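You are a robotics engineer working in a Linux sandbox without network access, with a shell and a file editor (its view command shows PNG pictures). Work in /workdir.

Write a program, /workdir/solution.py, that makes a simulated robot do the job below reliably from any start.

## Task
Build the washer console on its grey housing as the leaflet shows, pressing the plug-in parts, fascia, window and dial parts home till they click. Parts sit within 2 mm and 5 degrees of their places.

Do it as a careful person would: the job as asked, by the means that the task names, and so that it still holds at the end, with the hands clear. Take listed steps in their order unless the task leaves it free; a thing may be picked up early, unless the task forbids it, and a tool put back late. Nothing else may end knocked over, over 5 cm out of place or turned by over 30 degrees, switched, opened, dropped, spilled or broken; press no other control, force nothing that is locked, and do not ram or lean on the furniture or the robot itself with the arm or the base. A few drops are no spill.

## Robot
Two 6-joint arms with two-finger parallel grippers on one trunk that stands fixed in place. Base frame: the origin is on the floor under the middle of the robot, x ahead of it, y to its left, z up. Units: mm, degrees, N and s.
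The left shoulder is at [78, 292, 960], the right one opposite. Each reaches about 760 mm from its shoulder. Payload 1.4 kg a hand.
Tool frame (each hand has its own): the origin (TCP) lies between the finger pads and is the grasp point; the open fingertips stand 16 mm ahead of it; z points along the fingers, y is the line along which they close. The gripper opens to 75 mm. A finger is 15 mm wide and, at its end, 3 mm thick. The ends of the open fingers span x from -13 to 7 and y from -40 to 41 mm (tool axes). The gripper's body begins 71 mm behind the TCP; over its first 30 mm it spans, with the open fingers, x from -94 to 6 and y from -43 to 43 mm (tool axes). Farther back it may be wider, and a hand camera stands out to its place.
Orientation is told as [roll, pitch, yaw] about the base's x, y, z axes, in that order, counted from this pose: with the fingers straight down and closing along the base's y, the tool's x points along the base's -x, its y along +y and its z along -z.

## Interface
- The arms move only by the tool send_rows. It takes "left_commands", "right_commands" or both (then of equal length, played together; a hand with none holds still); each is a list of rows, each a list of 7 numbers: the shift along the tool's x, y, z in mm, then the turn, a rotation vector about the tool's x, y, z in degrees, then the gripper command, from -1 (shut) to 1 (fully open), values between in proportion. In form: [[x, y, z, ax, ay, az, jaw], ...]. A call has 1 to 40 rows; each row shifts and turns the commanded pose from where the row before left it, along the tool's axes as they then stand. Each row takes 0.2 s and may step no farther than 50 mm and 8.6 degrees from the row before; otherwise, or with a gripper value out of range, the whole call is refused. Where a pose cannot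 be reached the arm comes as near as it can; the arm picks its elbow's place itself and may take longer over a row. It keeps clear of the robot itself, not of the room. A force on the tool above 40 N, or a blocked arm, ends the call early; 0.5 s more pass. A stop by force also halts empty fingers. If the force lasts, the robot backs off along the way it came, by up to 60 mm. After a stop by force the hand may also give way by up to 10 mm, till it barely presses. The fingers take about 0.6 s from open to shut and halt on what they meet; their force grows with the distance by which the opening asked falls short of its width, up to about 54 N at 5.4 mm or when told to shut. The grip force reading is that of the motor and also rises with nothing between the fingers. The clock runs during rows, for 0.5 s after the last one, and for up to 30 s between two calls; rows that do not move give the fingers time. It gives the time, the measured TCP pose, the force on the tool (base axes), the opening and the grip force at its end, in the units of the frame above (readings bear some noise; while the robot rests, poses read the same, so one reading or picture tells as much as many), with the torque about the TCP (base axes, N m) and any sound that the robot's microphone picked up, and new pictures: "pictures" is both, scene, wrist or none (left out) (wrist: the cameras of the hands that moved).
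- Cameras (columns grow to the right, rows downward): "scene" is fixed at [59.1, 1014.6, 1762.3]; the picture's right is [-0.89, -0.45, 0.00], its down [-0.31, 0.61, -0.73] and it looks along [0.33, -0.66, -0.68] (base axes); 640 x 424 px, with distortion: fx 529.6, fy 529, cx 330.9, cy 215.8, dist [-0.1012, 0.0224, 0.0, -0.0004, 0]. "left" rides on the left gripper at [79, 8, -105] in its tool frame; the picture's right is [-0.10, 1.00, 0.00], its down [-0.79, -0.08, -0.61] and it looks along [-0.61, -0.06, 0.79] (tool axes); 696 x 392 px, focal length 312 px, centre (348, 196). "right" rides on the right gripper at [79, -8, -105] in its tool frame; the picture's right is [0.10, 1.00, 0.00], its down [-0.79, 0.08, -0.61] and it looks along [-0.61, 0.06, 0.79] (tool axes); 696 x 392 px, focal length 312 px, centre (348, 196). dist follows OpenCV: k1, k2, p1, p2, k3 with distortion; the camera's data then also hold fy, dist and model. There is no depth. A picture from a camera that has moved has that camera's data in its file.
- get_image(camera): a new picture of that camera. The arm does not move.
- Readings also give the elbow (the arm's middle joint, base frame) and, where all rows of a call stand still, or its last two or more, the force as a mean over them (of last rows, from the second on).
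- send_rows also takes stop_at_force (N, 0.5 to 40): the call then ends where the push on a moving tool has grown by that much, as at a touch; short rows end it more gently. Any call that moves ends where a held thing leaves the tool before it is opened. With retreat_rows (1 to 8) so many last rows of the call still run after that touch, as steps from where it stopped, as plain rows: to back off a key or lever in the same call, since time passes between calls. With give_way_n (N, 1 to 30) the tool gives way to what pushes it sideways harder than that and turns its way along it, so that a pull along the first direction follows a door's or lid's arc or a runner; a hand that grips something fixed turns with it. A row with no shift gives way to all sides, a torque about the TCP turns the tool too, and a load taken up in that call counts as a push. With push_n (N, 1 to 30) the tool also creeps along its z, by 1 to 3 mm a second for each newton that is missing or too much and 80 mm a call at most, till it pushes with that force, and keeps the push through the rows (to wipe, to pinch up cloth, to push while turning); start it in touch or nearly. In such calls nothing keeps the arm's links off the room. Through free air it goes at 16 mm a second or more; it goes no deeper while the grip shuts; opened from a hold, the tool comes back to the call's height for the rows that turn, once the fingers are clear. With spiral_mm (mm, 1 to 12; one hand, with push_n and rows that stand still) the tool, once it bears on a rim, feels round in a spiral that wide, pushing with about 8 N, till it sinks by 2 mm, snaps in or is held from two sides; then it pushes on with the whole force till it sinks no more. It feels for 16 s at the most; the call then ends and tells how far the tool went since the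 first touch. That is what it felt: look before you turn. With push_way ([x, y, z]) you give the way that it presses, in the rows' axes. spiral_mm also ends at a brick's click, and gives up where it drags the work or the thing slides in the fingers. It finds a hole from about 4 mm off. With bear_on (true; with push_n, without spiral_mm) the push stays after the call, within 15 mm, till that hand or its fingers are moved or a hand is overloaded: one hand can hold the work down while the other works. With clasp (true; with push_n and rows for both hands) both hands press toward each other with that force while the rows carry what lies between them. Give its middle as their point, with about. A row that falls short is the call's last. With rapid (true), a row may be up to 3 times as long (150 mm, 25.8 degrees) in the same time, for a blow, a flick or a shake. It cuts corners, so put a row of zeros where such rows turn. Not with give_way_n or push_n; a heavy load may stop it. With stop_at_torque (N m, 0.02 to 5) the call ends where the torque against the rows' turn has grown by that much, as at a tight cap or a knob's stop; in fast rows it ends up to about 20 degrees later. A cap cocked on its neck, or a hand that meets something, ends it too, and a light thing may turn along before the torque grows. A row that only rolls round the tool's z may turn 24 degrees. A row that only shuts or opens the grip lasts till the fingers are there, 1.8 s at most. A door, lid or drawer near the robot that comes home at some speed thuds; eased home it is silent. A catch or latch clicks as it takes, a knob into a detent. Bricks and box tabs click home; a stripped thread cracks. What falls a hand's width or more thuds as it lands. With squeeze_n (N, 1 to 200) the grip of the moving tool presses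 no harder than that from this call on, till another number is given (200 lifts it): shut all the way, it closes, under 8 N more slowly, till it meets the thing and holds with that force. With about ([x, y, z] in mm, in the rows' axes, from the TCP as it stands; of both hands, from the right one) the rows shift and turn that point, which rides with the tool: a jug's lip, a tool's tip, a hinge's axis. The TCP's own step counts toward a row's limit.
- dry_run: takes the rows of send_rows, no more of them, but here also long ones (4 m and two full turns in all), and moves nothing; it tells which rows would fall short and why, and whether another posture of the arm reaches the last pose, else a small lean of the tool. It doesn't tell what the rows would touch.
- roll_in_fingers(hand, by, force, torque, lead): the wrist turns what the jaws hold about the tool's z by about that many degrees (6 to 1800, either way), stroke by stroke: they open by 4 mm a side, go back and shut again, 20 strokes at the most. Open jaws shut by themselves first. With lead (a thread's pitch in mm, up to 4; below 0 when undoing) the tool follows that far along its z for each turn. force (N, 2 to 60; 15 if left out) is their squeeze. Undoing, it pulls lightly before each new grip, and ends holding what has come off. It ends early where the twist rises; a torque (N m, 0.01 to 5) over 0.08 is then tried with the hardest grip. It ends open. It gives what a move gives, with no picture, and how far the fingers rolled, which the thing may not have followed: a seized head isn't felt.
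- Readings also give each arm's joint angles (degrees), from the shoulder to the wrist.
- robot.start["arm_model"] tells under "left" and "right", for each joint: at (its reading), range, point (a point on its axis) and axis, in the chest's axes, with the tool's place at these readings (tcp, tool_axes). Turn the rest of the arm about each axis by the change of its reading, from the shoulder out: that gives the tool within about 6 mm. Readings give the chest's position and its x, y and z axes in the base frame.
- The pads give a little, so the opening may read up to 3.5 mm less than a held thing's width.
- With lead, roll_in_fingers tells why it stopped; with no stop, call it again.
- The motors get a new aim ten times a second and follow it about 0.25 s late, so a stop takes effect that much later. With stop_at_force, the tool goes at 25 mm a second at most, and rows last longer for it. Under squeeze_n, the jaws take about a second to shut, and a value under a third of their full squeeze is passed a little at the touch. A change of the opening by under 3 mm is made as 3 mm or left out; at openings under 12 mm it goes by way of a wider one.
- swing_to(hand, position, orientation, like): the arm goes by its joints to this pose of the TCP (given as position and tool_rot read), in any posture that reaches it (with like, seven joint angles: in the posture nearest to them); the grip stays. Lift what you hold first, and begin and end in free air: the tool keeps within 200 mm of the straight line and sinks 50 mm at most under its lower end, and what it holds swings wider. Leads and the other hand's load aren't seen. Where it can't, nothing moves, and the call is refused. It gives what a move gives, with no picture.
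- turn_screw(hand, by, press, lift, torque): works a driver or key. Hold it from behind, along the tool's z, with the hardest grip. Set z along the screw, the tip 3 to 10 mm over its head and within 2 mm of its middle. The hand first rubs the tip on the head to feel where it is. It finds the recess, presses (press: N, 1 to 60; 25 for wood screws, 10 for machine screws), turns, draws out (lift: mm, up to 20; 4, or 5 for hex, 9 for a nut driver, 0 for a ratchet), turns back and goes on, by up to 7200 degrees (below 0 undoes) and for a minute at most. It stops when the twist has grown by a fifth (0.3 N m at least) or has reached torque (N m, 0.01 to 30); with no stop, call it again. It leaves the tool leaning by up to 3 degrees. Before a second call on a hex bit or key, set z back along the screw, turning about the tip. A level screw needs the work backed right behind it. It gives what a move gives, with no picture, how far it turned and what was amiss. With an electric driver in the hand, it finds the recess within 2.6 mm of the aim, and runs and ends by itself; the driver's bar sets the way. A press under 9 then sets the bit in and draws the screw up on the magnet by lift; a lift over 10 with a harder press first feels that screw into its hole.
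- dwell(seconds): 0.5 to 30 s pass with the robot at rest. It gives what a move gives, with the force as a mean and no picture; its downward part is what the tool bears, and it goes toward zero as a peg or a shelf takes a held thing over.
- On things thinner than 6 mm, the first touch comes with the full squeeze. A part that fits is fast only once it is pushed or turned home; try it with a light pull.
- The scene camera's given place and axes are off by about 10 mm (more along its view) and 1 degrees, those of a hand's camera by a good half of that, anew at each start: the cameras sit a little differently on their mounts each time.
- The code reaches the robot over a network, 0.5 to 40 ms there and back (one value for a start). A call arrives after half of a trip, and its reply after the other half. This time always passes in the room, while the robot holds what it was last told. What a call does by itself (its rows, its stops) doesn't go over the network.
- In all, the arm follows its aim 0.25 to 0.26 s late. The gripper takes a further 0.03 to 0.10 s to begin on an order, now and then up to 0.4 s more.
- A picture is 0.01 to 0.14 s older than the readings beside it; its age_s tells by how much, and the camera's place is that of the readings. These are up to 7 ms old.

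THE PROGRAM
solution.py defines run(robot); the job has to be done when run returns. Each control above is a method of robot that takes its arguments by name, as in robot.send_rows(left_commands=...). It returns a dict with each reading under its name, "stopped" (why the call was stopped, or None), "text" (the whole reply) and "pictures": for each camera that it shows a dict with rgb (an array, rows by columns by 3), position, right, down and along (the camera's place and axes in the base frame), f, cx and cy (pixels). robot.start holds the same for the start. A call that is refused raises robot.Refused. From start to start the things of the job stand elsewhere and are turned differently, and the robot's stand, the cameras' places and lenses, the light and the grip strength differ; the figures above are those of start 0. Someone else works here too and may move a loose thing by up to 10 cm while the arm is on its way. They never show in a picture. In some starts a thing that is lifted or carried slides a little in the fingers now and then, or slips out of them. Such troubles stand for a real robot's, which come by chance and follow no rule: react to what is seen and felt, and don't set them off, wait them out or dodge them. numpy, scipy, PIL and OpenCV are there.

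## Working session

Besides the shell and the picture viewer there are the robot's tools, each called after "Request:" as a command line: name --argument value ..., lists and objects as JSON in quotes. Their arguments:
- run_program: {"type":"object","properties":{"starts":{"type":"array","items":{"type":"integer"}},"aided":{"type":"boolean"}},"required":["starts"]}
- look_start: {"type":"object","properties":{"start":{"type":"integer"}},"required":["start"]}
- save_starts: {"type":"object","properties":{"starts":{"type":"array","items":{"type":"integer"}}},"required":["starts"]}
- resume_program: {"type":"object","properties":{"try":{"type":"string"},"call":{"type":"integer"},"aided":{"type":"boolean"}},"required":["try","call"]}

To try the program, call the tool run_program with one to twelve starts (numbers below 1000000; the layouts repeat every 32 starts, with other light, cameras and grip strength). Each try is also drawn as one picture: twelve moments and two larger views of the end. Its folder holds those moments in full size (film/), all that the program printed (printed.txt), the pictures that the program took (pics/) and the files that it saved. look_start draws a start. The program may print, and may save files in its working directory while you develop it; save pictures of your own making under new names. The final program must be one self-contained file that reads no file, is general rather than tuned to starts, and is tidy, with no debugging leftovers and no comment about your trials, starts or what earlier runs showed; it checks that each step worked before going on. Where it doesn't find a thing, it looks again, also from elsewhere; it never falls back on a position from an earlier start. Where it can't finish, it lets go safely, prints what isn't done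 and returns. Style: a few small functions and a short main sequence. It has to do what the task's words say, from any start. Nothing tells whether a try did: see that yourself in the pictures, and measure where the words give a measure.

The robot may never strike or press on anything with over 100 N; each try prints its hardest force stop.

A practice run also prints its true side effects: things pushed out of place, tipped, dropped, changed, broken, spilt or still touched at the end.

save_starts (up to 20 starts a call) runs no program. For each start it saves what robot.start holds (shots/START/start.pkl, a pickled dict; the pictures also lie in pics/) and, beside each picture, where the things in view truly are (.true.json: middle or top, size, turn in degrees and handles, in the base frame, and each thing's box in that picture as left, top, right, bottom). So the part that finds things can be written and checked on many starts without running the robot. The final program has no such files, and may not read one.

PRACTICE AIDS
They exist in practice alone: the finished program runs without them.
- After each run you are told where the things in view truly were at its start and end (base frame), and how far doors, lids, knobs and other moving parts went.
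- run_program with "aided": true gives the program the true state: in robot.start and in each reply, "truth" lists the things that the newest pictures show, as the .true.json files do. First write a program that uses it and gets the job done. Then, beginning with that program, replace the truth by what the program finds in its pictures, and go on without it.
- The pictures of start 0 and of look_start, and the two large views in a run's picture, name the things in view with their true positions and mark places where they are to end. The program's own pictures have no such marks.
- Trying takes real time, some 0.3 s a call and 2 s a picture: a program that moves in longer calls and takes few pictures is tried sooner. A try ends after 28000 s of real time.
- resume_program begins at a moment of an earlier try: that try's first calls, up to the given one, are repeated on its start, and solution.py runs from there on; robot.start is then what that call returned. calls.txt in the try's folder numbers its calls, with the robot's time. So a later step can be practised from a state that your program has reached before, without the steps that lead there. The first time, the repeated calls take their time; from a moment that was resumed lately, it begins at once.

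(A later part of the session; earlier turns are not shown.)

```bash
cd /workdir; cat src/f_plan.py src/g_see.py
```

```text
# ---------------------------------------------------------------- room to move, and plans

ROBOT = Body([box(0, 0, 332, 860, 797, 856), box(0, 0, 130, 400, 700, 1300),
              disc(60, 300, 110, 700, 1000), disc(60, -300, 110, 700, 1000)], np.eye(4))
CORNER, CELLS = np.array([-200, -1000]), np.array([1300, 2000])


def widened(cells, by):
    return cv2.dilate(cells, cv2.getStructuringElement(cv2.MORPH_ELLIPSE, (2 * by + 1, 2 * by + 1)))


def cell_of(points):
    return tuple(np.moveaxis(np.clip((points[..., :2] - CORNER + 0.5).astype(int), 0, CELLS - 1), -1, 0))


def heights(body):
    """The cells under a body, and its height over each."""
    if not np.array_equal(getattr(body, "measured_at", None), body.pose):
        x, y = cell_of(body.corners())
        cells = slice(max(x.min() - 1, 0), x.max() + 2), slice(max(y.min() - 1, 0), y.max() + 2)
        grid = np.stack(np.meshgrid(*[np.arange(n)[s] for n, s in zip(CELLS, cells)], indexing="ij"), -1) + CORNER
        eye = np.r_[grid.mean((0, 1)), 9e4]
        rays = unit(np.c_[grid.reshape(-1, 2), np.full(grid.size // 2, TABLE)] - eye)
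        body.measured_at = body.pose.copy()
        body.heights = cells, (eye[2] + cast([body], eye, rays)[0] * rays[:, 2]).reshape(grid.shape[:2])
    return body.heights


class Relief:
    """How high the things stand over each square millimetre of the table."""

    def __init__(self, bodies):
        self.top = np.full(CELLS, TABLE, np.float32)
        for cells, height in map(heights, [ROBOT, *bodies]):
            self.top[cells] = np.maximum(self.top[cells], height)
        self.widened = functools.cache(functools.partial(widened, self.top))

    def room(self, poses, points, by):
        """For each pose, how far its points stay above all that stands within `by` of them."""
        out = [np.zeros(0)]
        for some in np.split(poses, range(500, len(poses), 500)):
            at = points.astype(np.float32) @ some[:, :3, :3].transpose(0, 2, 1).astype(np.float32) + some[:, None, :3, 3]
            out.append((at[..., 2] - self.widened(by)[cell_of(at)]).min(1))
        return np.concatenate(out)


def leeway(arm, poses):
    """How many degrees the joints keep from their ends. The arm's spare reach and the wrist's way to the body count too."""
    poses = inv(arm.stand()) @ poses
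    q, wrist = joints(arm.sign, poses), poses[..., :3, 3] - poses[..., :3, :3] @ WRIST_TO_TCP
    off_body = np.maximum(wrist[..., 0] - 234 + 0.5 * lean(poses), np.abs(wrist[..., 1]) - 490) / 3
    bent = q[..., 2] - STRAIGHT
    reach = np.where(bent > 0, (264 + FOREARM) * (1 - np.cos(np.radians(bent / 2))), bent)
    spare = np.minimum(q - arm.flaws[:6] - LOW, HIGH - q + arm.flaws[:6]).min(-1)
    return np.minimum(spare, np.minimum(off_body, 0.75 * reach - 1))


def lean(poses):
    return np.degrees(np.arccos(np.clip(-poses[..., 2, 2], -1, 1)))


def awkwardness(arm, relief, poses, openings, lift=50, gripping=True):
    """A cost for working at each tool pose: inf where the arm can't reach it or the hand would touch something."""
    cost = np.full(len(poses), np.inf)
    fair = np.flatnonzero((lean(poses) < 63) & (np.abs(poses[:, 2, 1]) < 0.45) | (not gripping))
    spare = np.minimum(leeway(arm, poses[fair]), leeway(arm, raised(poses[fair], lift)))
    for opening in np.unique(openings):
        chosen = (spare > 1) & (openings[fair] == opening)
        some, (close, sparse) = fair[chosen], hand_points(opening)
        tips, rest = relief.room(poses[some], close, 1), relief.room(poses[some], sparse, 9)
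        cramped = 0.3 * (relief.room(poses[some], close, 3) < 0.5) + 0.3 * np.exp(-tips.clip(0) / 1.5) + np.exp(-rest.clip(0) / 6)
        blind = 0.5 * (relief.room(poses[some], np.linspace(arm.mount[:3, 3], 0, 12)[:-3], 3) < 0)
        barely = 3 * ((0.4 - tips).clip(0) + (3.5 - rest).clip(0) / 2 + (3 - spare[chosen]).clip(0))
        cost[some] = np.where((tips > -1.5) & (rest > 0), cramped + blind + barely + 0.5 * np.exp(-spare[chosen] / 8), np.inf)
    for pose, weight in arm.setbacks:
        apart = (poses - pose)[:, :3] / [0.4, 0.4, 0.4, 25]
        cost += weight * np.exp(-np.sum(apart ** 2, axis=(1, 2)))
    return cost


def has_room(world, arm, place):
    """Whether the arm can bring the part that it holds to `place`."""
    tool, relief = (place @ inv(arm.in_hand))[None], world.relief(arm.held)
    close, sparse = hand_points(round(arm.width))
    return leeway(arm, tool)[0] > -1 and relief.room(tool, close, 0)[0] > -2.5 and relief.room(tool, sparse, 3)[0] > -1


def standing(part):
    """A part's pose when it is moved straight down to the table."""
    return raised(part.pose, TABLE - part.corners()[:, 2].min())


def resting(relief, part):
    """A part's pose when it is moved straight down onto what lies under it."""
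    return raised(part.pose, -relief.room(part.pose[None], part.kind.surface, 0)[0])


def headroom(relief, kind, place):
    """How far above its place a part keeps well clear of all that stands near."""
    return max(kind.entry + 20, 16 + kind.radius / 12 - relief.room(place[None], kind.surface, 6)[0])


@functools.cache
def grasps(kind):
    """The ways to hold a kind of part: the tool's poses in the part's frame, the widths, and a cost for each."""
    found, part = [], Body(kind.solids, np.eye(4))
    for (x, y, z, width, way, depth), spin in itertools.product(kind.grips, (90, -90)[:1 + (kind.turns == 1)]):
        points = np.vstack(hand_points(width + 4))
        for tilt in range(-180, 180, 5):
            pose = shift(x, y, z) @ turn(2, way + spin) @ turn(1, -tilt) @ DOWN @ shift(-1, 0, depth - 16)
            if part.distance(apply(pose, points)).min() > 0.5:
                found.append((pose, width, 0.3 / depth + 0.002 * width))
    return [np.array(column) for column in zip(*found)]


Move = collections.namedtuple("Move", "arm grasp width pick put final cost")


def ways_to_hold(arms, relief, kind, pose, slack):
    """For each arm and grasp: its cost with the part at `pose`, and the part's pose in its best turn about z."""
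    holds, widths, _ = grasps(kind)
    count = kind.turns if abs(pose[2, 2]) > 0.8 else min(kind.turns, 2)
    if count < kind.turns:
        pose = pose @ turn(2, heading((pose[2, 1], -pose[2, 0])))
    turned = np.array([pose @ turn(2, 360 * i / count) for i in range(count)])
    tools, openings = (turned[:, None] @ holds).reshape(-1, 4, 4), np.tile(np.minimum(widths + slack, 75), count)
    lift = max(50, headroom(relief, kind, pose))
    cost = np.hstack([(awkwardness(arm, relief, tools, openings, lift) + (lean(tools) / 90) ** 2).reshape(count, -1) for arm in arms])
    return cost.min(0), turned[cost.argmin(0)]


def free_poses(world, relief, kind, levels):
    """Poses on bare table, spread over the reach of both arms, for a part that lies as in one of the poses `levels`."""
    room = ndimage.distance_transform_edt(((relief.top <= TABLE) & world.bare)[::4, ::4]) * 4
    poses = []
    for x, y, level in itertools.product((260, 380, 500), (-450, -300, -150, 0, 150, 300, 450), levels):
        near = np.array([(x + dx, y + dy) for dx in range(-60, 61, 12) for dy in range(-72, 73, 12)])
        for yaw in range(0, 360 // kind.turns if abs(level[2, 2]) > 0.98 else 360, 30):
            pose = turn(2, yaw) @ shift(*-apply(level, kind.middle)[:2]) @ level
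            free = room[tuple(i // 4 for i in cell_of(near[:, None] + apply(pose, kind.surface[::7])[:, :2]))].min(1)
            if free.max() > 16:
                poses.append(shift(*near[np.argmax(np.minimum(free, 48) - 0.1 * length(near - (x, y)))]) @ pose)
    return np.reshape(poses, (-1, 4, 4))


def places_aside(world, relief, part):
    """Poses on bare table for a part, tilted as it is."""
    poses = free_poses(world, relief, part.kind, [standing(part)])
    return np.vstack([poses @ turn(2, yaw) for yaw in np.linspace(0, 360, part.kind.turns if abs(part.pose[2, 2]) > 0.98 else 1, endpoint=False)])


def pinches(part):
    """Tool poses at a part's grips and all around its top, the widths between the pads there, and a cost for each."""
    points = apply(part.pose, part.kind.surface)
    middle = np.r_[part.middle()[:2], max(points[:, 2].mean(), points[:, 2].max() - 16)]
    found = [(part.pose @ hold, width, cost - 0.5) for hold, width, cost in zip(*grasps(part.kind))]
    for yaw, roll, leaning in itertools.product(range(0, 360, 15), range(-20, 21, 10), range(-30, 56, 5)):
        tool = shift(*middle) @ turn(2, heading(part.pose[:3, 0]) + yaw) @ turn(0, roll) @ turn(1, -leaning) @ DOWN @ shift(-1, 0, -16)
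        x, y, z = apply(inv(tool), points).T
        for depth in (-3, 0, 3, 6):
            held, near = (y[(np.abs(x) < 8) & (z < ahead + depth)] for ahead in (15, 20))
            if len(held) and np.ptp(near) < min(69, np.ptp(held) + 3):
                flat = min(np.mean(held < held.min() + 1), np.mean(held > held.max() - 1))
                cost = np.ptp(held) / 30 + abs(roll) / 20 - depth / 12 - flat ** 0.5
                found.append((tool @ shift(0, (held.min() + held.max()) / 2, depth), round(np.ptp(held)), cost))
    return [np.array(column) for column in zip(*found)]


def rough_move(world, part):
    """A move, if any, that only brings a part to a better spot, held across its middle in any way that the hand can."""
    relief, (tools, widths, skew) = world.relief(part), pinches(part)
    cost = np.array([awkwardness(arm, relief, tools, np.minimum(widths + 9, 75)) + skew for arm in world.arms])
    puts = places_aside(world, relief, part)
    for side, number in zip(*np.unravel_index(np.argsort(cost, axis=None)[:60], cost.shape)):
        arm, grasp, opening = world.arms[side], inv(part.pose) @ tools[number], min(widths[number] + 9, 75)
        if np.isfinite(cost[side, number]) and part.distance(apply(tools[number], hand_points(opening)[0])).min() > 0.5:
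            worth = awkwardness(arm, relief, puts @ grasp, np.full(len(puts), opening))
            worth += np.abs(length(puts[:, :2, 3] - [60, 300 * arm.sign]) - 380) / 150
            if np.isfinite(worth.min(initial=np.inf)):
                return Move(arm, grasp, widths[number], part.pose, puts[worth.argmin()], False, cost[side, number])
    return None


def next_move(world, part, goal):
    """The first move on the best way to `goal`, if any: straight there, or to a bare spot where the part is taken anew."""
    kind, arms = part.kind, world.arms
    relief = world.relief(part)
    holds, widths, grasp_cost = grasps(kind)
    first, picks = ways_to_hold(arms, relief, kind, part.pose, 9)
    to_go, puts = ways_to_hold(arms, relief, kind, raised(goal, kind.loose), 4)
    to_go, final = 2 * to_go + np.tile(grasp_cost, 2), np.ones(len(first), bool)
    levels = [raised(rest, TABLE) for rest in kind.rests]
    if (first + to_go).min() > 1.5 and len(stops := free_poses(world, relief, kind, levels)):
        cost, poses = (np.array(a) for a in zip(*[ways_to_hold(arms, relief, kind, stop, 9) for stop in stops]))
        detour = np.array([length(stop[:3, 3] - part.middle()) + length((stop - goal)[:3, 3]) for stop in stops]) / 3000
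        for _ in range(4):
            through = cost + ((cost + to_go).min(1) + 1 + detour)[:, None] + np.tile(grasp_cost, 2)
            better = np.flatnonzero(through.min(0) < to_go)
            to_go[better], final[better] = through.min(0)[better], False
            puts[better] = poses[through.argmin(0)[better], better]
    best = np.argmin(first + to_go)
    if not np.isfinite(first[best] + to_go[best]):
        return rough_move(world, part)
    side, number = divmod(best, len(holds))
    return Move(arms[side], holds[number], widths[number], picks[best], puts[best], final[best], first[best])


def way_to_poke(world, part, point):
    """The arm, its pose and the opening with which the fingertips press best on the top of a part."""
    relief, top = world.relief(part), apply(part.pose, (*point, part.kind.height))
    width = part.kind.grips[0][3] if part.kind.turns == ROUND else min(grip[3] for grip in part.kind.grips)
    opening = round(min(0.68 * width, width - 10))
    tools = np.array([hand_pose(top, yaw, leaning) @ shift(-1 - 5 * np.sign(leaning), 0, -16)
                      for yaw in range(0, 360, 15) for leaning in range(-20, 50, 10)])
    cost = np.array([awkwardness(arm, relief, tools, np.full(len(tools), opening)) + (lean(tools) / 60) ** 2 for arm in world.arms])
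    if not np.isfinite(cost.min()):
        raise Trouble(f"no way to press the {part.name}")
    side, number = np.unravel_index(cost.argmin(), cost.shape)
    return world.arms[side], tools[number], opening


def way_to_drag(world, part):
    """The arm and its poses, if any, with which the shut fingers rest on a part and draw it over the table to a better spot."""
    relief, middle = world.relief(part), part.middle()
    arm = world.arms[int(middle[1] < 0)]
    outward = middle[:2] - [60, 300 * arm.sign]
    size = np.max((part.corners() - middle)[:, :2] @ unit(outward))
    ways = np.array(list(itertools.product((8, 5, 2, -3, -8, -14), range(-20, 21, 10), range(0, 75, 5), range(-90, 91, 15))))
    tools = np.array([shift(*middle) @ turn(2, heading(outward)) @ hand_pose((size + beyond, 0, 0), yaw, leaning)
                      @ turn(2, spin) @ shift(-1, 0, -16) for beyond, yaw, leaning, spin in ways])
    tools[:, 2, 3] -= Relief([part]).room(tools, hand_points(6)[0], 0)
    cost = awkwardness(arm, relief, tools, np.full(len(tools), 6), 30, gripping=False) - ways[:, 0] / 8 + np.abs(ways[:, 2:]).sum(1) / 300
    tools, cost = tools[np.isfinite(cost)], cost[np.isfinite(cost)]
    pulls = [apply(turn(2, way), (-70 * unit(outward) @ np.eye(2, 3))) for way in range(0, 360, 20)]
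    for pull in sorted(pulls, key=lambda pull: abs(length(outward + pull[:2]) - 400)) if len(tools) else ():
        steps = np.array([shift(*pull * share) for share in np.linspace(0.15, 1, 7)])
        if (world.table[cell_of(middle + 1.4 * pull)] and relief.room(steps @ part.pose, part.kind.surface, 1).min() > -1
                and relief.room(steps[-1:] @ part.pose, part.kind.surface, 12)[0] > -1):
            total = cost + np.max([awkwardness(arm, relief, step @ tools, np.full(len(tools), 6), 30, gripping=False) for step in steps], axis=0)
            if np.isfinite(total.min()):
                return arm, tools[total.argmin()], pull
    return None


def hand_pose(position, yaw=0, leaning=0):
    return shift(*position) @ turn(2, yaw) @ turn(1, -leaning) @ DOWN


def ready_pose(arm, way, out=330, z=900):
    """The hand over the table, `out` from the arm's foot along the heading `way`."""
    return shift(60, 300 * arm.sign) @ turn(2, way) @ hand_pose((out, 0, z))


def route(arm, relief, stations, slack):
    """Poses through the stations, by the joints' shortest way, lifted over what stands there. None if it can't be."""
    stand = arm.stand()
    angles = joints(arm.sign, inv(stand) @ np.array(stations))
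    path = stand @ np.array([links(arm.sign, q)[-1] for a, b in itertools.pairwise(angles)
                             for q in np.linspace(a, b, int(np.abs(b - a).max() / 2.5) + 2)])
    close, sparse = hand_points(round(arm.width))
    points = np.vstack([close[::5], sparse] + ([apply(arm.in_hand, skin(arm.held.solids, 15))] if arm.held else []))
    margin = 20 + (arm.held.kind.radius / 8 if arm.held else 0)
    lift = ndimage.maximum_filter1d((margin - relief.room(path, points, 18)).clip(0, 170), 5)
    for _ in range(14):
        lifted = path + lift[:, None, None] * (shift(z=1) - np.eye(4))
        lift *= np.where(leeway(arm, lifted) > -3, 1, 0.87)
    if np.min(relief.room(lifted[2:-2], points, 6 - slack // 2), initial=99) < 4 or leeway(arm, lifted[2:]).min(initial=0) < -6 - slack:
        return None
    return [lifted[0]] * 2 * int(lift[0] > 0) + [*lifted[:-1:3]] + [lifted[-1]] * (1 + 2 * int(lift[-1] > 0)) + [stations[-1]]


def clear_route(world, arm, pose, slacks=(0,)):
    """Poses that take the hand to `pose` over the things and clear of the other arm. Slack lessens the margins."""
    other, here, relief = world.other(arm), arm.tool(), world.relief(arm.held)
    ways = [-arm.sign * joints(arm.sign, end)[0] for end in (arm.told, pose)]
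    detours = [[], [ready_pose(arm, np.mean(ways), 380)]]
    detours += [[ready_pose(arm, way, out, z) for way in ways] for out, z in ((380, 900), (260, 940), (450, 940))]
    for slack, by_way_of in itertools.product(slacks, detours):
        path, least = route(arm, relief, [here, *by_way_of, pose], slack), min(15, arm.gap(here, other) - 3) - 3 * slack
        if path and min(arm.gap(step, other) for step in path) > least and arm.can_follow(path):
            return path
    raise Trouble(f"no clear way for the {arm.side} arm")


def travel(world, arm, pose):
    """Takes the hand to a pose. The other arm goes out of the way first, unless it holds something."""
    if not world.other(arm).held:
        with contextlib.suppress(Trouble):
            park(world, world.other(arm))
    if length((arm.tool() - pose)[:3, 3]) > 80:
        arm.drift = np.eye(4)
    arm.glide(clear_route(world, arm, pose, (0, 6) if arm.held else (0,)))


def park(world, arm):
    pose = ready_pose(arm, 50 * arm.sign, 280, 920)
    if length((arm.tool() - pose)[:3, 3]) > 30:
        arm.drift = np.eye(4)
        arm.glide(clear_route(world, arm, pose, (0, 6)))


def viewpoints(world, arm, point, ups, outs=(120, 150, 190, 240, 300, 380)):
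    """Poses of the hand, clear of the things, in which its camera shows a point; and the camera's places."""
    eyes = point + np.array([(out * np.cos(a), out * np.sin(a), up) for a in np.radians(range(0, 360, 15)) for out in outs for up in ups])
    stances = [hand_pose((0, 0, 0), yaw, leaning) @ shift(*-arm.mount[:3, 3]) for yaw in range(-36, 37, 12) for leaning in range(-20, 51, 10)]
    poses = (np.array([shift(*eye) @ turn(2, heading(point - eye)) for eye in eyes])[:, None] @ stances).reshape(-1, 4, 4)
    eyes = np.repeat(eyes, len(stances), axis=0)
    x, y, z = np.einsum("nji,nj->in", (poses @ arm.mount)[:, :3, :3], point - eyes)
    across, down = np.abs(x / z), y / z
    fair = np.flatnonzero((across < 0.8) & (down > -0.42) & (down < np.clip(across - 0.35, -0.15, 0.3)) & (leeway(arm, poses) > 6))
    relief = world.relief(world.other(arm).held)
    fair = fair[relief.room(poses[fair], np.vstack(hand_points(8))[::3], 20) > 25]
    fair = fair[np.argsort(across[fair])]
    return poses[fair], eyes[fair]


def watch_poses(world, arm, holder, place):
    """Poses from which `arm` sees well, from the side, how the other arm's load meets its place. The best come first."""
    part, work = holder.held, place @ inv(holder.in_hand)
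    marks = apply(raised(place, part.kind.entry), part.kind.foot)
    bodies = [thing for thing in world.things if thing is not part]
    bodies += [Body(finger_solids(holder.width) + PALM, raised(work, part.kind.entry)), Body(part.solids, raised(place, part.kind.entry))]
    poses, eyes = viewpoints(world, arm, marks.mean(0), (115, 150, 200))
    sights, own = marks.mean(0) - eyes, unit(marks.mean(0) - (work @ holder.mount)[:3, 3])
    worth = length(np.cross(unit(sights), own)) * length(unit(sights)[:, :2]) ** 0.5 / length(sights)
    found = {}
    for number in np.argsort(-worth, kind="stable"):
        if len(found) > 2 and worth[number] < max(seen for seen, _ in found.values()):
            break
        eye, to = tuple(eyes[number]), marks - eyes[number]
        if eye not in found and min(arm.gap(poses[number], holder, raised(work, up)) for up in (0, 50)) > 25:
            shown = cast(bodies, eyes[number], unit(to))[0] > length(to) - 2 * part.kind.foot_size
            found[eye] = worth[number] * (shown.mean() + 0.1), poses[number]
    return [pose for _, pose in sorted(found.values(), key=lambda pair: -pair[0])]


# ---------------------------------------------------------------- keeping track of the things

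HAND_DOUBT = np.array([1.5, 1.5, 1.5, 0.3, 0.3, 0.3])
GRIP_DOUBT = np.array([1.2, 0.4, 0.8, 1, 3, 1])


class World:
    """The arms, the things, and where the table has been seen bare."""

    def __init__(self, robot):
        self.arms = [Arm(robot, side) for side in ("left", "right")]
        self.things, self.table, self.bare = [], np.zeros(CELLS, bool), np.zeros(CELLS, bool)

    def other(self, arm):
        return self.arms[arm is self.arms[0]]

    def named(self, name):
        return [thing for thing in self.things if thing.name == name]

    def relief(self, without):
        return Relief([thing for thing in self.things if thing is not without])

    def group(self, thing):
        """A thing and all that is built onto it."""
        return [thing] + [each for part in self.things if part.host is thing for each in self.group(part)]

    def freedom(self, thing):
        """How a thing may differ from what is known of it."""
        for arm in self.arms:
            if arm.held is thing:
                return Free([thing], GRIP_DOUBT, arm.tool())
        seated = np.r_[0.3, 0.3, 0.4, np.full(3, 10 / thing.kind.radius)]
        return Free(self.group(thing), seated if thing.host else lying_doubt(thing), shift(*thing.middle()))


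def lying_doubt(thing):
    swing = 60 / thing.kind.radius
    if thing.name == "board":
        return np.array([2, 2, 2, 3, 3, swing])
    if thing.corners()[:, 2].min() > TABLE + 5:
        return np.array([2, 2, 2, 0.7, 0.7, swing])
    return np.array([2, 2, 0.1, swing / 10, swing / 10, swing])


def in_sight(view, thing, far=600):
    points = apply(thing.pose, thing.kind.skin)
    return np.any(view.shows(view.project(points), -10) & (length(points - view.pose[:3, 3]) < far))


def outlines_in(view, things, hands=()):
    seen = [thing for thing in things if in_sight(view, thing)]
    bodies = seen + list(hands)
    outlines = [Outline(view, body, [other for other in bodies if other is not body] + [ROBOT]) for body in bodies]
    return [outline for outline in outlines if len(outline.local) > 3]


def observe(world, arms, depths=(0,)):
    """Takes a picture with each arm, and fits the hands and the things in sight. Gives the outlines.

    A camera tells distance poorly, so the fit may set out from several `depths` along the first one's line of sight.
    """
    views, hands = [arm.look() for arm in arms], [Body(finger_solids(arm.width), arm.tool()) for arm in arms]
    things = [thing for thing in world.things if not thing.kind.rough]
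    before, fits = {body: body.pose for body in views + hands + things}, []
    for depth in depths:
        set_poses(before)
        frees = [Free([view, hand] + [arm.held] * bool(arm.held), HAND_DOUBT, hand.pose)
                 for arm, view, hand in zip(arms, views, hands)]
        frees += [world.freedom(thing) for thing in things if any(in_sight(view, thing) for view in views)]
        for body in frees[0].owners:
            body.pose = shift(*depth * unit((before[hands[0]] - before[views[0]])[:3, 3])) @ body.pose
        for reaches in ((8, 6), (5, 4), (3, 2, 2)):
            outlines = [outline for view, own in zip(views, hands)
                        for outline in outlines_in(view, things, [hand for hand in hands if hand is not own])]
            fit(outlines, frees, reaches)
        fits.append((support(outlines) - 0.005 * bool(depth), {body: body.pose for body in before}, outlines))
    _, poses, outlines = max(fits, key=lambda each: each[0])
    set_poses(poses)
    for arm, hand in zip(arms, hands):
        arm.drift = hand.pose @ inv(arm.tool_at(arm.q, arm.play))
        if arm.held:
            arm.in_hand = inv(hand.pose) @ arm.held.pose
    return outlines


def set_poses(poses):
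    for body, pose in poses.items():
        body.pose = pose


def support(outlines, thing=None):
    """How well the pictures bear out that a thing, or all in sight, is where it is thought to be, from 0 to 1."""
    own = [outline for outline in outlines if thing in (None, outline.body)]
    return sum(outline.support() * len(outline.local) for outline in own) / (4 + sum(len(o.local) for o in own))


def refit(views, thing, doubt, frame, others):
    """Fits one thing to the edges in some views. Gives its support."""
    near = [body for body in others if not isinstance(body, Thing) or length(body.middle() - thing.middle()) < body.kind.radius + 80]
    free = Free([thing], doubt, frame)
    for reaches in ((5, 4, 3), (3, 2, 2)):
        outlines = [Outline(view, thing, near) for view in views]
        fit(outlines, [free], reaches)
    return support(outlines, thing)


def best_guess(world, arms, thing, guesses, doubt, frame):
    """Fits a thing to the arms' last views from each guess, and keeps the best, favouring the first. Gives its support."""
    others = [other for other in world.things if other is not thing] + [arm.hand() for arm in arms[1:] and arms]
    fits = []
    for thing.pose in guesses:
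        fits.append((refit([arm.view for arm in arms], thing, doubt, frame, others) - 0.05 * bool(fits), thing.pose))
    found, thing.pose = max(fits, key=lambda pair: pair[0])
    return found
```

```bash
cd /workdir; cat src/h_calib.py src/i_find.py src/j_look.py
```

```text
# ---------------------------------------------------------------- calibration

FLAW_DOUBT = np.array([0.3, 0.35, 0.3, 2.3, 1.1, 1.6, 0.5, 0.8, 0.8, 0.8, 0.35])


def find_mount(arm, views):
    """Finds the camera's place on the hand from where the fingers show in its views."""
    tool, nominal = shift(z=3000) @ DOWN, usual_mount(arm.sign)
    fingers = [Body(finger_solids(view.width), tool) for view in views]
    for view in views:
        view.pose = tool @ nominal
    free, best = Free(views, np.array([6, 6, 6, 0.4, 0.4, 0.4]), tool @ shift(*nominal[:3, 3])), (0, None)
    for back in range(-15, 16, 5):
        free.nudge(np.r_[back * nominal[:3, 2], 0, 0, 0] - free.value)
        pixels, share = best_shift([Outline(views[0], fingers[0], riders=False)], 40, 2)
        best = max(best, (share, tuple(free.value[:3] - nominal[:3, :2] @ pixels * (95 - back) / views[0].focal[0])))
    free.nudge(np.r_[best[1], 0, 0, 0] - free.value)
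    for reaches in ((10, 8, 6), (4, 3, 2, 2)):
        fit([Outline(view, body, riders=False) for view, body in zip(views, fingers)], [free], reaches)
    arm.mount = inv(tool) @ views[0].pose
    for view in views:
        arm.place(view)


class Flaws:
    """Lets the flaws of an arm's joints change in a fit, and its views with them."""

    def __init__(self, arm, views):
        self.arm, self.views = arm, [view for view in views if view.arm is arm]
        self.sigma, self.value = FLAW_DOUBT, arm.flaws.copy()

    def tools(self, step):
        kept = self.arm.flaws.copy()
        self.arm.flaws += step
        poses = [self.arm.tool_at(view.q, view.play) for view in self.views]
        self.arm.flaws = kept
        return poses

    def nudge(self, step):
        for view, before, after in zip(self.views, self.tools(0), self.tools(step)):
            view.pose = after @ inv(before) @ view.pose
        self.value = self.value + step
        self.arm.flaws += step

    def motions(self):
        now, *nudged = (self.tools(step) for step in np.eye(12, 11, -1) * 0.01)
        return {view: np.array([untwist(tools[i] @ inv(now[i])) for tools in nudged]).T * 100
                for i, view in enumerate(self.views)}


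def blobs(view):
    """The things that stand alone on the table: their pixels, and their hues and sizes."""
    odd = (unlike(cv2.GaussianBlur(view.hues, (0, 0), 1), BLUE_TOP) > 0.3).astype(np.uint8)
    _, labels, boxes, middles = cv2.connectedComponentsWithStats(cv2.morphologyEx(odd, cv2.MORPH_OPEN, np.ones((3, 3))))
    far = length(view.on_level(middles, TABLE) - view.pose[:3, 3])
    size = np.sqrt(boxes[:, 4]) * far / view.focal[0]
    alone = np.flatnonzero(view.shows(boxes[:, :2], 1) & view.shows(boxes[:, :2] + boxes[:, 2:4], 0) & (size > 11) & (far < 650))
    return middles[alone], np.array([[*view.hues[labels == i].mean(0)[:2], np.log(size[i])] for i in alone]).reshape(-1, 3)


def align(arms, views):
    """Finds the joints' flaws roughly, so that like blobs of different views come to lie at the same places."""
    pixels, looks = zip(*map(blobs, views))
    source, looks = np.repeat(np.arange(len(views)), [len(some) for some in pixels]), np.vstack(looks)
    a, b = np.nonzero(source[:, None] < source)
    alike = np.exp(-0.5 * length((looks[a] - looks[b]) / ([0.1, 0.06, 0.2] + np.abs(looks[a]) * [0.2, 0.2, 0])) ** 2)
    frees = [Flaws(arm, views) for arm in arms]
    for spread in np.geomspace(60, 4, 16):
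        points = np.vstack([view.on_level(some, TABLE + 10) for view, some in zip(views, pixels)])
        slope = np.vstack([view.rays(some) / view.rays(some)[:, 2:] for view, some in zip(views, pixels)])
        J = np.zeros((len(points), 3, 22))
        for free, columns in zip(frees, (slice(0, 11), slice(11, 22))):
            for view, M in free.motions().items():
                own = source == views.index(view)
                J[own, :, columns] = M[:3] + np.cross(np.radians(M[3:].T), points[own, None]).transpose(0, 2, 1)
        J -= slope[:, :, None] * J[:, 2:]
        miss, rate = points[a] - points[b], J[a] - J[b]
        weight = alike * np.exp(-0.5 * (length(miss) / spread) ** 2) / (3 * spread ** 2)
        prior = np.tile(FLAW_DOUBT, 2) ** -2.0
        H = np.einsum("n,nij,nik->jk", weight, rate, rate) + np.diag(prior)
        g = np.einsum("n,nij,ni->j", weight, rate, miss) + prior * np.concatenate([free.value for free in frees])
        for free, step in zip(frees, np.split(np.linalg.solve(H, -g), 2)):
            free.nudge(step)


# ---------------------------------------------------------------- finding things

FOUND = 0.24  # the least score of a thing that is truly there


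class Scan:
    """A view made ready for searching: how far each pixel sees, and how odd it looks for what is known to be there."""

    def __init__(self, view, known):
        self.view, self.eye, self.known = view, view.pose[:3, 3], []
        pixels = np.stack(np.meshgrid(*map(np.arange, view.size)), -1)
        self.rays = view.rays(pixels.reshape(-1, 2)).reshape(*pixels.shape[:2], 3).astype(np.float32)
        self.depth = cast([], self.eye, self.rays.reshape(-1, 3))[0].reshape(self.rays.shape[:2]).astype(np.float32)
        self.odd = unlike(view.hues, BLUE_TOP).astype(np.float32)
        hidden = cast([*view.carried(), ROBOT], self.eye, self.rays[2::4, 2::4].reshape(-1, 3))[2] >= 0
        self.depth[widened(cv2.resize(hidden.reshape(self.depth[2::4, 2::4].shape).astype(np.uint8), view.size), 8) > 0] = 0
        for thing in known:
            self.add(thing)

    def add(self, thing):
        """Takes a thing as known. Nothing is looked for on things that aren't modelled closely."""
        self.known.append(thing)
        at = self.view.project(thing.corners())
        low, high = (np.clip(end, 0, self.view.size).astype(int) for end in (at.min(0) - 8, at.max(0) + 10))
        part = slice(low[1], high[1]), slice(low[0], high[0])
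        rays, depth, odd = self.rays[part], self.depth[part], self.odd[part]
        if odd.size and in_sight(self.view, thing, 2000):
            far, colour, which = (a.reshape(*odd.shape, -1) for a in cast([thing], self.eye, rays.reshape(-1, 3)))
            on = ((which[..., 0] == 0) & (far[..., 0] < depth)).astype(np.uint8)
            if thing.kind.rough:
                depth[widened(on, 7) > 0] = 0
            else:
                depth[on > 0] = far[on > 0, 0]
                odd[on > 0] = ndimage.minimum_filter(unlike(self.view.hues[part], colour, thing.kind.vague), 3)[on > 0] * 0.8
                odd[widened(on, 2) > on] *= 0.4

    def gain(self, points, colour=None, vague=1):
        """How odd the points look, less how unlike a colour; and which of them the view shows."""
        at, to = self.view.project(points), points - self.eye
        shown = self.view.shows(at, 0) & (to @ self.view.pose[:3, 2] > 30) & (length(to) < sample(self.depth, at) + 4)
        return (sample(self.odd, at) - (0 if colour is None else unlike(sample(self.view.hues, at), colour, vague))) * shown, shown

    def worth(self, point):
        """How much the view counts for a place."""
        to = point - self.eye
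        return np.abs(to[..., 2]) / length(to) * np.minimum(300 / length(to), 1) ** 2

    def match(self, thing, shifts):
        """For each shift of a thing: the gain over its outline, in square mm, and the area shown."""
        at, far = self.view.project(thing.corners()), length(thing.middle() - self.eye)
        stride = max(np.sqrt(np.prod(np.ptp(at, axis=0)) / 300), 0.8)
        grid = np.mgrid[tuple(slice(low, high, stride) for low, high in zip(at.min(0), at.max(0)))].reshape(2, -1).T
        rays = self.view.rays(grid)
        depth, colour, which = cast([thing] + (self.known if thing.solids[0].clear else []), self.eye, rays)
        if not (which == 0).any():
            return np.zeros((2, len(shifts)))
        area = (stride * far / self.view.focal[0]) ** 2 * (rays @ self.view.pose[:3, 2]) ** 3
        on = which == 0
        return np.array(self.gain(self.eye + rays[on] * depth[on, None] + shifts[:, None], colour[on], thing.kind.vague)) @ area[on]


def fused(scans, points, *colour):
    """The mean gain at the points over all scans that show them, and how well they are shown."""
    total, weight = np.zeros((2,) + points.shape[:-1], np.float32)
    for scan in scans:
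        gain, shown = scan.gain(points, *colour)
        total += gain * scan.worth(points)
        weight += shown * scan.worth(points)
    return total / (weight + 0.05), weight


def candidates(scans, kind, points, usable, count, by_colour):
    """Where on a grid of 2 mm the pictures show the colour and the size of a kind: places and headings."""
    total, (long, wide) = np.zeros(usable.shape, np.float32), np.ptp(Body(kind.solids, np.eye(4)).corners()[:, :2], axis=0)
    colour = kind.colour * (1 if kind.large else SIDE_LIGHT ** 0.5) if by_colour else None
    total[usable] = fused(scans, points[usable], colour, kind.vague)[0]
    total = total if kind.large else total.clip(0)
    span = np.arange(-int(kind.radius / 2) - 5, int(kind.radius / 2) + 6) * 2
    offsets, yaws, fits = np.dstack(np.meshgrid(span, span, indexing="ij")), np.arange(0, 180, 3 if kind.large else 20 if long > wide + 15 else 180), []
    for yaw in yaws:
        outside = (np.abs(offsets @ turn(2, yaw)[:2, :2]) - np.array([long, wide]) / 2).max(-1)
        inside, around = outside < 0, np.abs(outside - 5) < 5
        weight = 0.7 if kind.large else 0.3 if by_colour else inside.sum() / around.sum()
        fits.append(cv2.filter2D(total, -1, inside - weight * around, borderType=cv2.BORDER_CONSTANT))
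    best = np.max(fits, axis=0)
    peaks = np.argwhere((best == ndimage.maximum_filter(best, 9)) & (best > 0.15 * best.max()) & (best > 1))
    peaks = sorted(map(tuple, peaks), key=lambda peak: -best[peak])[:2 if kind.large else count]
    return [(peak, yaws[np.argmax([fitted[peak] for fitted in fits])]) for peak in peaks]


def merit(scans, thing, shifts):
    """For each shift of a thing, its mean gain and its mean area in the scans."""
    weight = np.array([scan.worth(thing.middle()) for scan in scans])
    return np.tensordot(weight / weight.sum(), [scan.match(thing, shifts) for scan in scans], 1)


def explained(scans, thing):
    """How well a thing's outline and colours explain what is odd in the scans, from 0 to 1."""
    gain, area = merit(scans, thing, np.zeros((1, 3)))[:, 0]
    return max(gain / (area + 20), 0) ** 0.5


def turn_by_pin(scans, housing):
    """Turns the bare housing half round if its pin shows at the other end."""
    pin = np.array([(PIN[0] + x, PIN[1] + y, z) for x in range(-4, 5, 2) for y in range(-4, 5, 2) for z in (8, 11, 14)])
    poses = housing.pose, housing.pose @ turn(2, 180)
    here, there = (fused(scans, apply(pose, pin), np.multiply(KEY_COLOURS["red"], 0.7))[0].clip(0).mean() for pose in poses)
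    housing.pose = poses[bool(there > here + 0.01)]


def refined(scans, thing, known, doubt=None, expected=0):
    """Fits a thing to the edges in the scans. Gives its score, from 0 to 1. Where it is expected, its colours count less."""
    if thing.kind is KINDS["housing"]:
        turn_by_pin(scans, thing)
    edges = refit([scan.view for scan in scans], thing, lying_doubt(thing) if doubt is None else doubt, shift(*thing.middle()), known)
    return max(explained(scans, thing), expected) * (0.5 if thing.kind.rough else edges)


def best_pose(scans, sought, place, heading_seen, known, thorough):
    """The best fit of a kind of thing near a place: its score and the thing."""
    kind, tried = sought.kind, []
    around = place + UP * min(kind.height, 12) + np.array([(x, y, 0) for x in (-0.6, 0, 0.6) for y in (-0.6, 0, 0.6)]) * kind.radius
    seen = [scan.gain(around[None], kind.colour)[1].mean() * scan.worth(place) for scan in scans]
    scans = [scans[i] for i in np.argsort(seen)[::-1][:4] if seen[i] > 0.2 * max(seen)]
    shifts = np.array([(x, y, 0) for x in range(-3, 4) for y in range(-3, 4)]) * np.clip(kind.radius / 8, 1.7, 3)
    for rest in kind.rests if scans else ():
        yaws = np.arange(0, 360 / (kind.turns if abs(rest[2, 2]) > 0.98 else 1), 180 if kind.large else 10 if kind.radius > 25 else 20)
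        things = [Thing(sought.name, shift(*place) @ turn(2, heading_seen + yaw) @ rest, kind) for yaw in yaws]
        gains = np.array([merit(scans, thing, shifts)[0] for thing in things])
        if np.abs(farthest := shifts[gains.max(0).argmax()]).max() == shifts.max() and gains.max() > 0:
            things = [Thing(thing.name, shift(*1.5 * farthest) @ thing.pose, kind) for thing in things]
            gains = np.array([merit(scans, thing, shifts)[0] for thing in things])
        for number in np.argsort(-gains.max(1))[:3]:
            things[number].pose = shift(*shifts[gains[number].argmax()]) @ things[number].pose
            tried.append((gains[number].max(), 1 if rest is kind.rests[0] else 0.85, things[number]))
    fits = [(likely * refined(scans, thing, known), thing)
            for gain, likely, thing in tried if gain > max(0, 0.7 * max(each[0] for each in tried))]
    for score, thing in sorted(fits, key=lambda pair: -pair[0])[:thorough * (2 - kind.large)]:
        if score > 0.02 and may_lean(score, thing, known):
            fits.append(leaning(scans, thing, known))
        if score > 0.15 and abs(thing.pose[2, 2]) < 0.98:
            body = shift(*apply(thing.pose, kind.solids[0].middle))
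            twin = Thing(thing.name, body @ turn(2, 180) @ inv(body) @ thing.pose, kind)
            fits.append((0.85 * refined(scans, twin, known), twin))
    return max(fits, key=lambda pair: pair[0], default=(0, None))


def may_lean(score, thing, known):
    poor = score < (FOUND + 0.1 if thing.kind.large else 0.45)
    return poor and bool(thing.kind.grips) and min(other.distance(apply(thing.pose, thing.kind.surface)).min() for other in known) < 6


def leaning(scans, thing, known, expected=0):
    """The best fit of a part that may lean on another thing: its score and the part."""
    relief, tried, large = Relief(known), [], thing.kind.large
    shifts = np.array([(x, y, 0) for x in range(-2, 3) for y in range(-2, 3)]) * (4 if large else 2)
    frame = shift(*thing.middle()) @ turn(2, heading(thing.pose[:3, 0]))
    steepness = np.minimum(45 / np.ptp(apply(inv(frame), thing.corners()), axis=0)[[1, 0, 2]], 1)
    tilts = [apply(turn(2, way), (tilt, 0, 0)) * steepness for way in range(0, 360, 45) for tilt in (15, 35, 60)[:2 + large]]
    for tilt in tilts + [np.zeros(3)] * large:
        guess = Thing(thing.name, resting(relief, Thing(thing.name, frame @ twist(np.r_[0, 0, 0, tilt]) @ inv(frame) @ thing.pose)))
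        gains = merit(scans, guess, shifts)[0]
        guess.pose = shift(*shifts[gains.argmax()]) @ guess.pose
        tried.append((gains.max(), guess))
    fits = [(0.85 * refined(scans, guess, known, np.array([2, 2, 2, 8, 8, 8]) * (1 + large), expected), guess)
            for _, guess in sorted(tried, key=lambda pair: -pair[0])[:4]]
    return max(fits, key=lambda pair: pair[0])


def fits_in(world, scans, sought, area, by_colour, thorough):
    """Scores and things: where in an area some like-sized things may be, the likeliest first."""
    known, large = scans[0].known, sought[0].kind.large
    grid = np.dstack(np.meshgrid(*[np.arange(a, b, 2.0) for a, b in zip(*area)], indexing="ij"))
    under = Relief([thing for thing in known if not (large or thing.kind.rough)])
    floor = np.dstack([grid, ndimage.median_filter(under.top[cell_of(grid)], 5)])
    usable = world.table[cell_of(grid)] & (large or fused(scans, floor + 5 * UP)[0] > 0.2)
    counts = collections.Counter(thing.name for thing in sought)
    fits = [best_pose(scans, thing, floor[cell] + lift * UP, yaw, known, thorough)
            for thing in {thing.name: thing for thing in sought}.values() for lift in thing.kind.lifts
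            for cell, yaw in candidates(scans, thing.kind, floor + (lift + thing.kind.level) * UP, usable, counts[thing.name] + 3, by_colour)]
    return sorted(fits, key=lambda pair: -pair[0])


def search_once(world, scans, names, area, by_colour=True, thorough=False):
    """Adds to the world those of some like-sized things that it finds in an area. Gives the names left."""
    found, left = [], list(names)
    for score, thing in fits_in(world, scans, [Thing(name, np.eye(4)) for name in names], area, by_colour, thorough):
        if score > FOUND and thing.name in left and not any(overlap(thing, other) for other in found):
            found.append(thing)
            left.remove(thing.name)
    world.things += found
    for scan, thing in itertools.product(scans, found):
        scan.add(thing)
    return left


def search(world, scans, names, area):
    """Looks for the large things one by one, then for the small ones as long as any turn up. Gives the names left."""
    large = sorted((name for name in names if KINDS[name].large), key=lambda name: -KINDS[name].bulk)
    missing = [name for name in large if search_once(world, scans, [name], area)]
    small, before = [name for name in names if name not in large], []
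    while small and small != before:
        before = small
        for by_colour, thorough in ((True, False), (True, True), (False, True)):
            if small == before:
                small = search_once(world, scans, small, area, by_colour, thorough)
    return missing + small


def overlap(a, b):
    return min(a.distance(b.middle()[None])[0], b.distance(a.middle()[None])[0]) < 2


def map_table(world, scans):
    """Notes where the table top is, and where it is bare."""
    grid = np.dstack([*np.meshgrid(*[np.arange(0, n, 4) + c for n, c in zip(CELLS, CORNER)], indexing="ij"), np.full(CELLS // 4, TABLE)])
    odd, weight = fused(scans, grid)
    bare = cv2.morphologyEx(((odd < 0.4) & (weight > 0.05)).astype(np.uint8), cv2.MORPH_OPEN, np.ones((5, 5)))
    _, labels, sizes, _ = cv2.connectedComponentsWithStats(bare)
    wide = np.argwhere(np.isin(labels, 1 + np.flatnonzero(sizes[1:, 4] > 0.1 * sizes[1:, 4].max())))
    table = cv2.fillConvexPoly(np.zeros_like(bare), cv2.boxPoints(cv2.minAreaRect(wide[:, ::-1].astype(np.int32))).astype(np.int32), 1)
    world.table, world.bare = (np.kron(cells, np.ones((4, 4))) > 0 for cells in (cv2.erode(table, np.ones((5, 5))), bare & table))


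def adjust(world, views):
    """Fits the joints' flaws and the things to all the views at once."""
    things = [thing for thing in world.things if not thing.kind.rough]
    for reaches in ((6, 5, 4), (4, 3, 3), (3, 2, 2)):
        frees = [Flaws(arm, views) for arm in world.arms] + [Free([thing], lying_doubt(thing) * [8, 8, 1, 1, 1, 8], shift(*thing.middle())) for thing in things]
        frees += [Free([view], np.array([0.4, 0.4, 0.4, 0.1, 0.1, 0.1]), view.pose) for view in views]
        fit([outline for view in views for outline in outlines_in(view, things)], frees, reaches)
        for view in views:
            view.arm.place(view)


# ---------------------------------------------------------------- looking over the table

NAMES = [step[0] for step in STEPS] + ["housing", "plug tray", "dial tray", "board rest", "leaflet", "bin"]
WHOLE, NOWHERE = ((170, -720), (1060, 720)), np.eye(4)
# The left hand's poses, mirrored for the right: the arm's heading, how far out, height, yaw and lean.
SURVEY = [(0, 200, 900, 0, -20), (0, 280, 950, -30, 0), (20, 440, 900, -90, -20), (-20, 440, 900, -60, 0),
          (-35, 330, 860, 0, 40), (-20, 440, 1000, 30, 20), (0, 360, 950, 30, 0), (0, 360, 950, 90, -20),
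          (-20, 360, 950, 90, -20)]


def survey(world):
    """Looks over the table with both hands, calibrates the arms by what they see, and finds the things."""
    views = [arm.look(fresh=False) for arm in world.arms]
    for arm in world.arms[::-1]:
        park(world, arm)
    for arm in world.arms:
        arm.jaw = NARROW
        for way, out, z, yaw, leaning in SURVEY:
            with contextlib.suppress(Trouble):
                travel(world, arm, shift(60, 300 * arm.sign) @ turn(2, way * arm.sign) @ hand_pose((out, 0, z), yaw * arm.sign, leaning))
                views.append(arm.look())
        park(world, arm)
        find_mount(arm, [view for view in views if view.arm is arm])
    align(world.arms, views)
    for large in (True, False):
        map_table(world, [Scan(view, []) for view in views])
        search(world, [Scan(view, world.things) for view in views], [name for name in NAMES if KINDS[name].large == large], WHOLE)
        adjust(world, views)
    if unknown(world):
        look_for(world, unknown(world), sweep(world))
    world.things += [Thing(name, NOWHERE) for name in unknown(world)]
    taken_soon = Relief([thing for thing in world.things if thing.kind.grips and thing.name != "board"]).top
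    world.bare |= world.table & (widened(np.uint8(taken_soon > TABLE), 14) > 0)


def look_around(world, point, up, count=3):
    """Views of a point from about `up` above it and from different sides, by the nearer of the free hands."""
    views = []
    for arm in sorted(world.arms, key=lambda arm: -arm.sign * point[1]):
        if views or arm.held:
            continue
        poses, eyes = viewpoints(world, arm, point, (up, up + 50), (60, 110, 160, 220, 300, 380))
        sights, arm.jaw = unit(eyes - point), NARROW
        worth = sights[:, 2] ** 0.5 / length(eyes - point)
        for _ in range(count + 3):
            if len(views) == count or not worth.any():
                break
            best = worth.argmax()
            worth *= np.minimum(length(sights - sights[best]) / 0.9, 1)
            with contextlib.suppress(Trouble):
                travel(world, arm, poses[best])
                observe(world, [arm])
                views.append(arm.view)
    return views


def sweep(world):
    """Close views of the whole table."""
    return [view for y in (-480, -290, -100, 100, 290, 480) for x in (280, 470, 660)
            for view in look_around(world, np.array([x, y, TABLE]), 200, 1)]


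def look_for(world, names, views):
    """Searches some views for things that are not known yet."""
    if views:
        search(world, [Scan(view, world.things) for view in views], names, WHOLE)


def unknown(world):
    """The names of the parts that haven't been found."""
    wanted = collections.Counter(NAMES[:len(STEPS) + 1])
    return list((wanted - collections.Counter(thing.name for thing in world.things)).elements())


def topmost(world, thing):
    """The large thing that shows best of a thing and what is built onto it."""
    return max((each for each in world.group(thing) if each is thing or each.kind.bulk > 5000), key=lambda each: each.middle()[2])


def as_one(group):
    """A single thing with the shape of a thing and all that is built onto it."""
    base = group[0]
    solids = [solid.moved(apply(inv(base.pose), each.pose[:3, 3])) for each in group for solid in each.solids]
    return Thing(base.name, base.pose, Kind(solids, base.kind.colour) if group[1:] else base.kind)


def sightings(world, thing, known, views, area):
    """Scores and things, the best first: where in an area the views may show a thing, or where it was last."""
    if not views:
        return []
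    scans = [Scan(view, known) for view in views]
    fits = [(refined(scans, thing, known, expected=0.7), thing)] if any(in_sight(view, thing) for view in views) else []
    if fits and may_lean(fits[0][0], thing, known):
        fits.append(leaning(scans, thing, known, expected=0.6))
    for by_colour in (True, False):
        if all(score < (FOUND + 0.1 if thing.kind.large or not by_colour else 1) for score, _ in fits):
            fits += fits_in(world, scans, [thing], area, by_colour, True)
    return sorted((pair for pair in fits if pair[0] > 0), key=lambda pair: -pair[0])


def find_again(world, thing):
    """Finds a thing anew, with all that is built onto it: where it was, farther off, anywhere, or by a close look at likely places."""
    group, views = world.group(thing), []
    known, radius = [other for other in world.things if other not in group], thing.kind.radius
    spots = [(thing.middle(), 140, 30), (thing.middle(), 240, 160), (None, 0, 0)]
    for spot, up, reach in spots:
        views += look_around(world, spot, up + radius / 2) if up else sweep(world)
        fits = sightings(world, as_one(group), known, views, spot[:2] + np.array([[-1], [1]]) * (reach + radius) if up else WHOLE)
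        if fits and fits[0][0] > FOUND:
            move = fits[0][1].pose @ inv(thing.pose)
            thing.alarms *= length(fits[0][1].pose[:3, 3] - thing.pose[:3, 3]) < 3
            for each in group:
                each.pose = move @ each.pose
            return
        for _, guess in fits if not up else ():
            if len(spots) < 9 and all(length(guess.middle() - other) > 30 for other, _, _ in spots[3:]):
                spots.append((guess.middle(), 140, 30))
    raise Lost(f"the {thing.name} can't be found")


def check_there(world, arm, thing):
    """Looks at a loose thing, and gives up on it if it is not where it was."""
    outlines = observe(world, [arm])
    shown = sum(len(outline.local) for outline in outlines if outline.body is thing) > 25
    share = explained([Scan(arm.view, [other for other in world.things if other is not thing])], thing)
    if shown and share + support(outlines, thing) < 0.7 * 0.8 ** thing.alarms:
        thing.alarms += 1
        raise Trouble(f"the {thing.name} has moved")


def check_load(world, eyes):
    """Looks at what the first of the arms holds, and finds it anew if it has slid in the fingers."""
    arm, part = eyes[0], eyes[0].held
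    outlines = observe(world, eyes, (0, -4, 4) if eyes[1:] else (0,))
    tool, swing = arm.tool(), min(12, 250 / part.kind.radius)
    guesses = [tool @ shift(5 * x, 0, 5 * z) @ turn(1, swing * pitch) @ arm.in_hand
               for x, z, pitch in itertools.product((0, -1, 1), repeat=3)]
    before, corners = part.pose, part.corners()
    best_guess(world, eyes, part, guesses, GRIP_DOUBT * [2, 1, 2, 1, 2, 1], tool)
    plain = length(arm.view.project(part.corners()) - arm.view.project(corners)).max() > 3
    if 1.5 < length(part.corners() - corners).max() < (99 if plain else 5.5):
        arm.in_hand = inv(tool) @ part.pose
        return observe(world, eyes)
    part.pose = before
    return outlines


def misfit(part, place):
    """How far a part's foot is beside its place and above it, at the worst."""
    foot = part.kind.foot
    off = apply(inv(place) @ part.pose, foot) - foot
    return np.array([length(off[:, :2].mean(0) if part.kind.turns == ROUND else off[:, :2]).max(), off[:, 2].max()])
```

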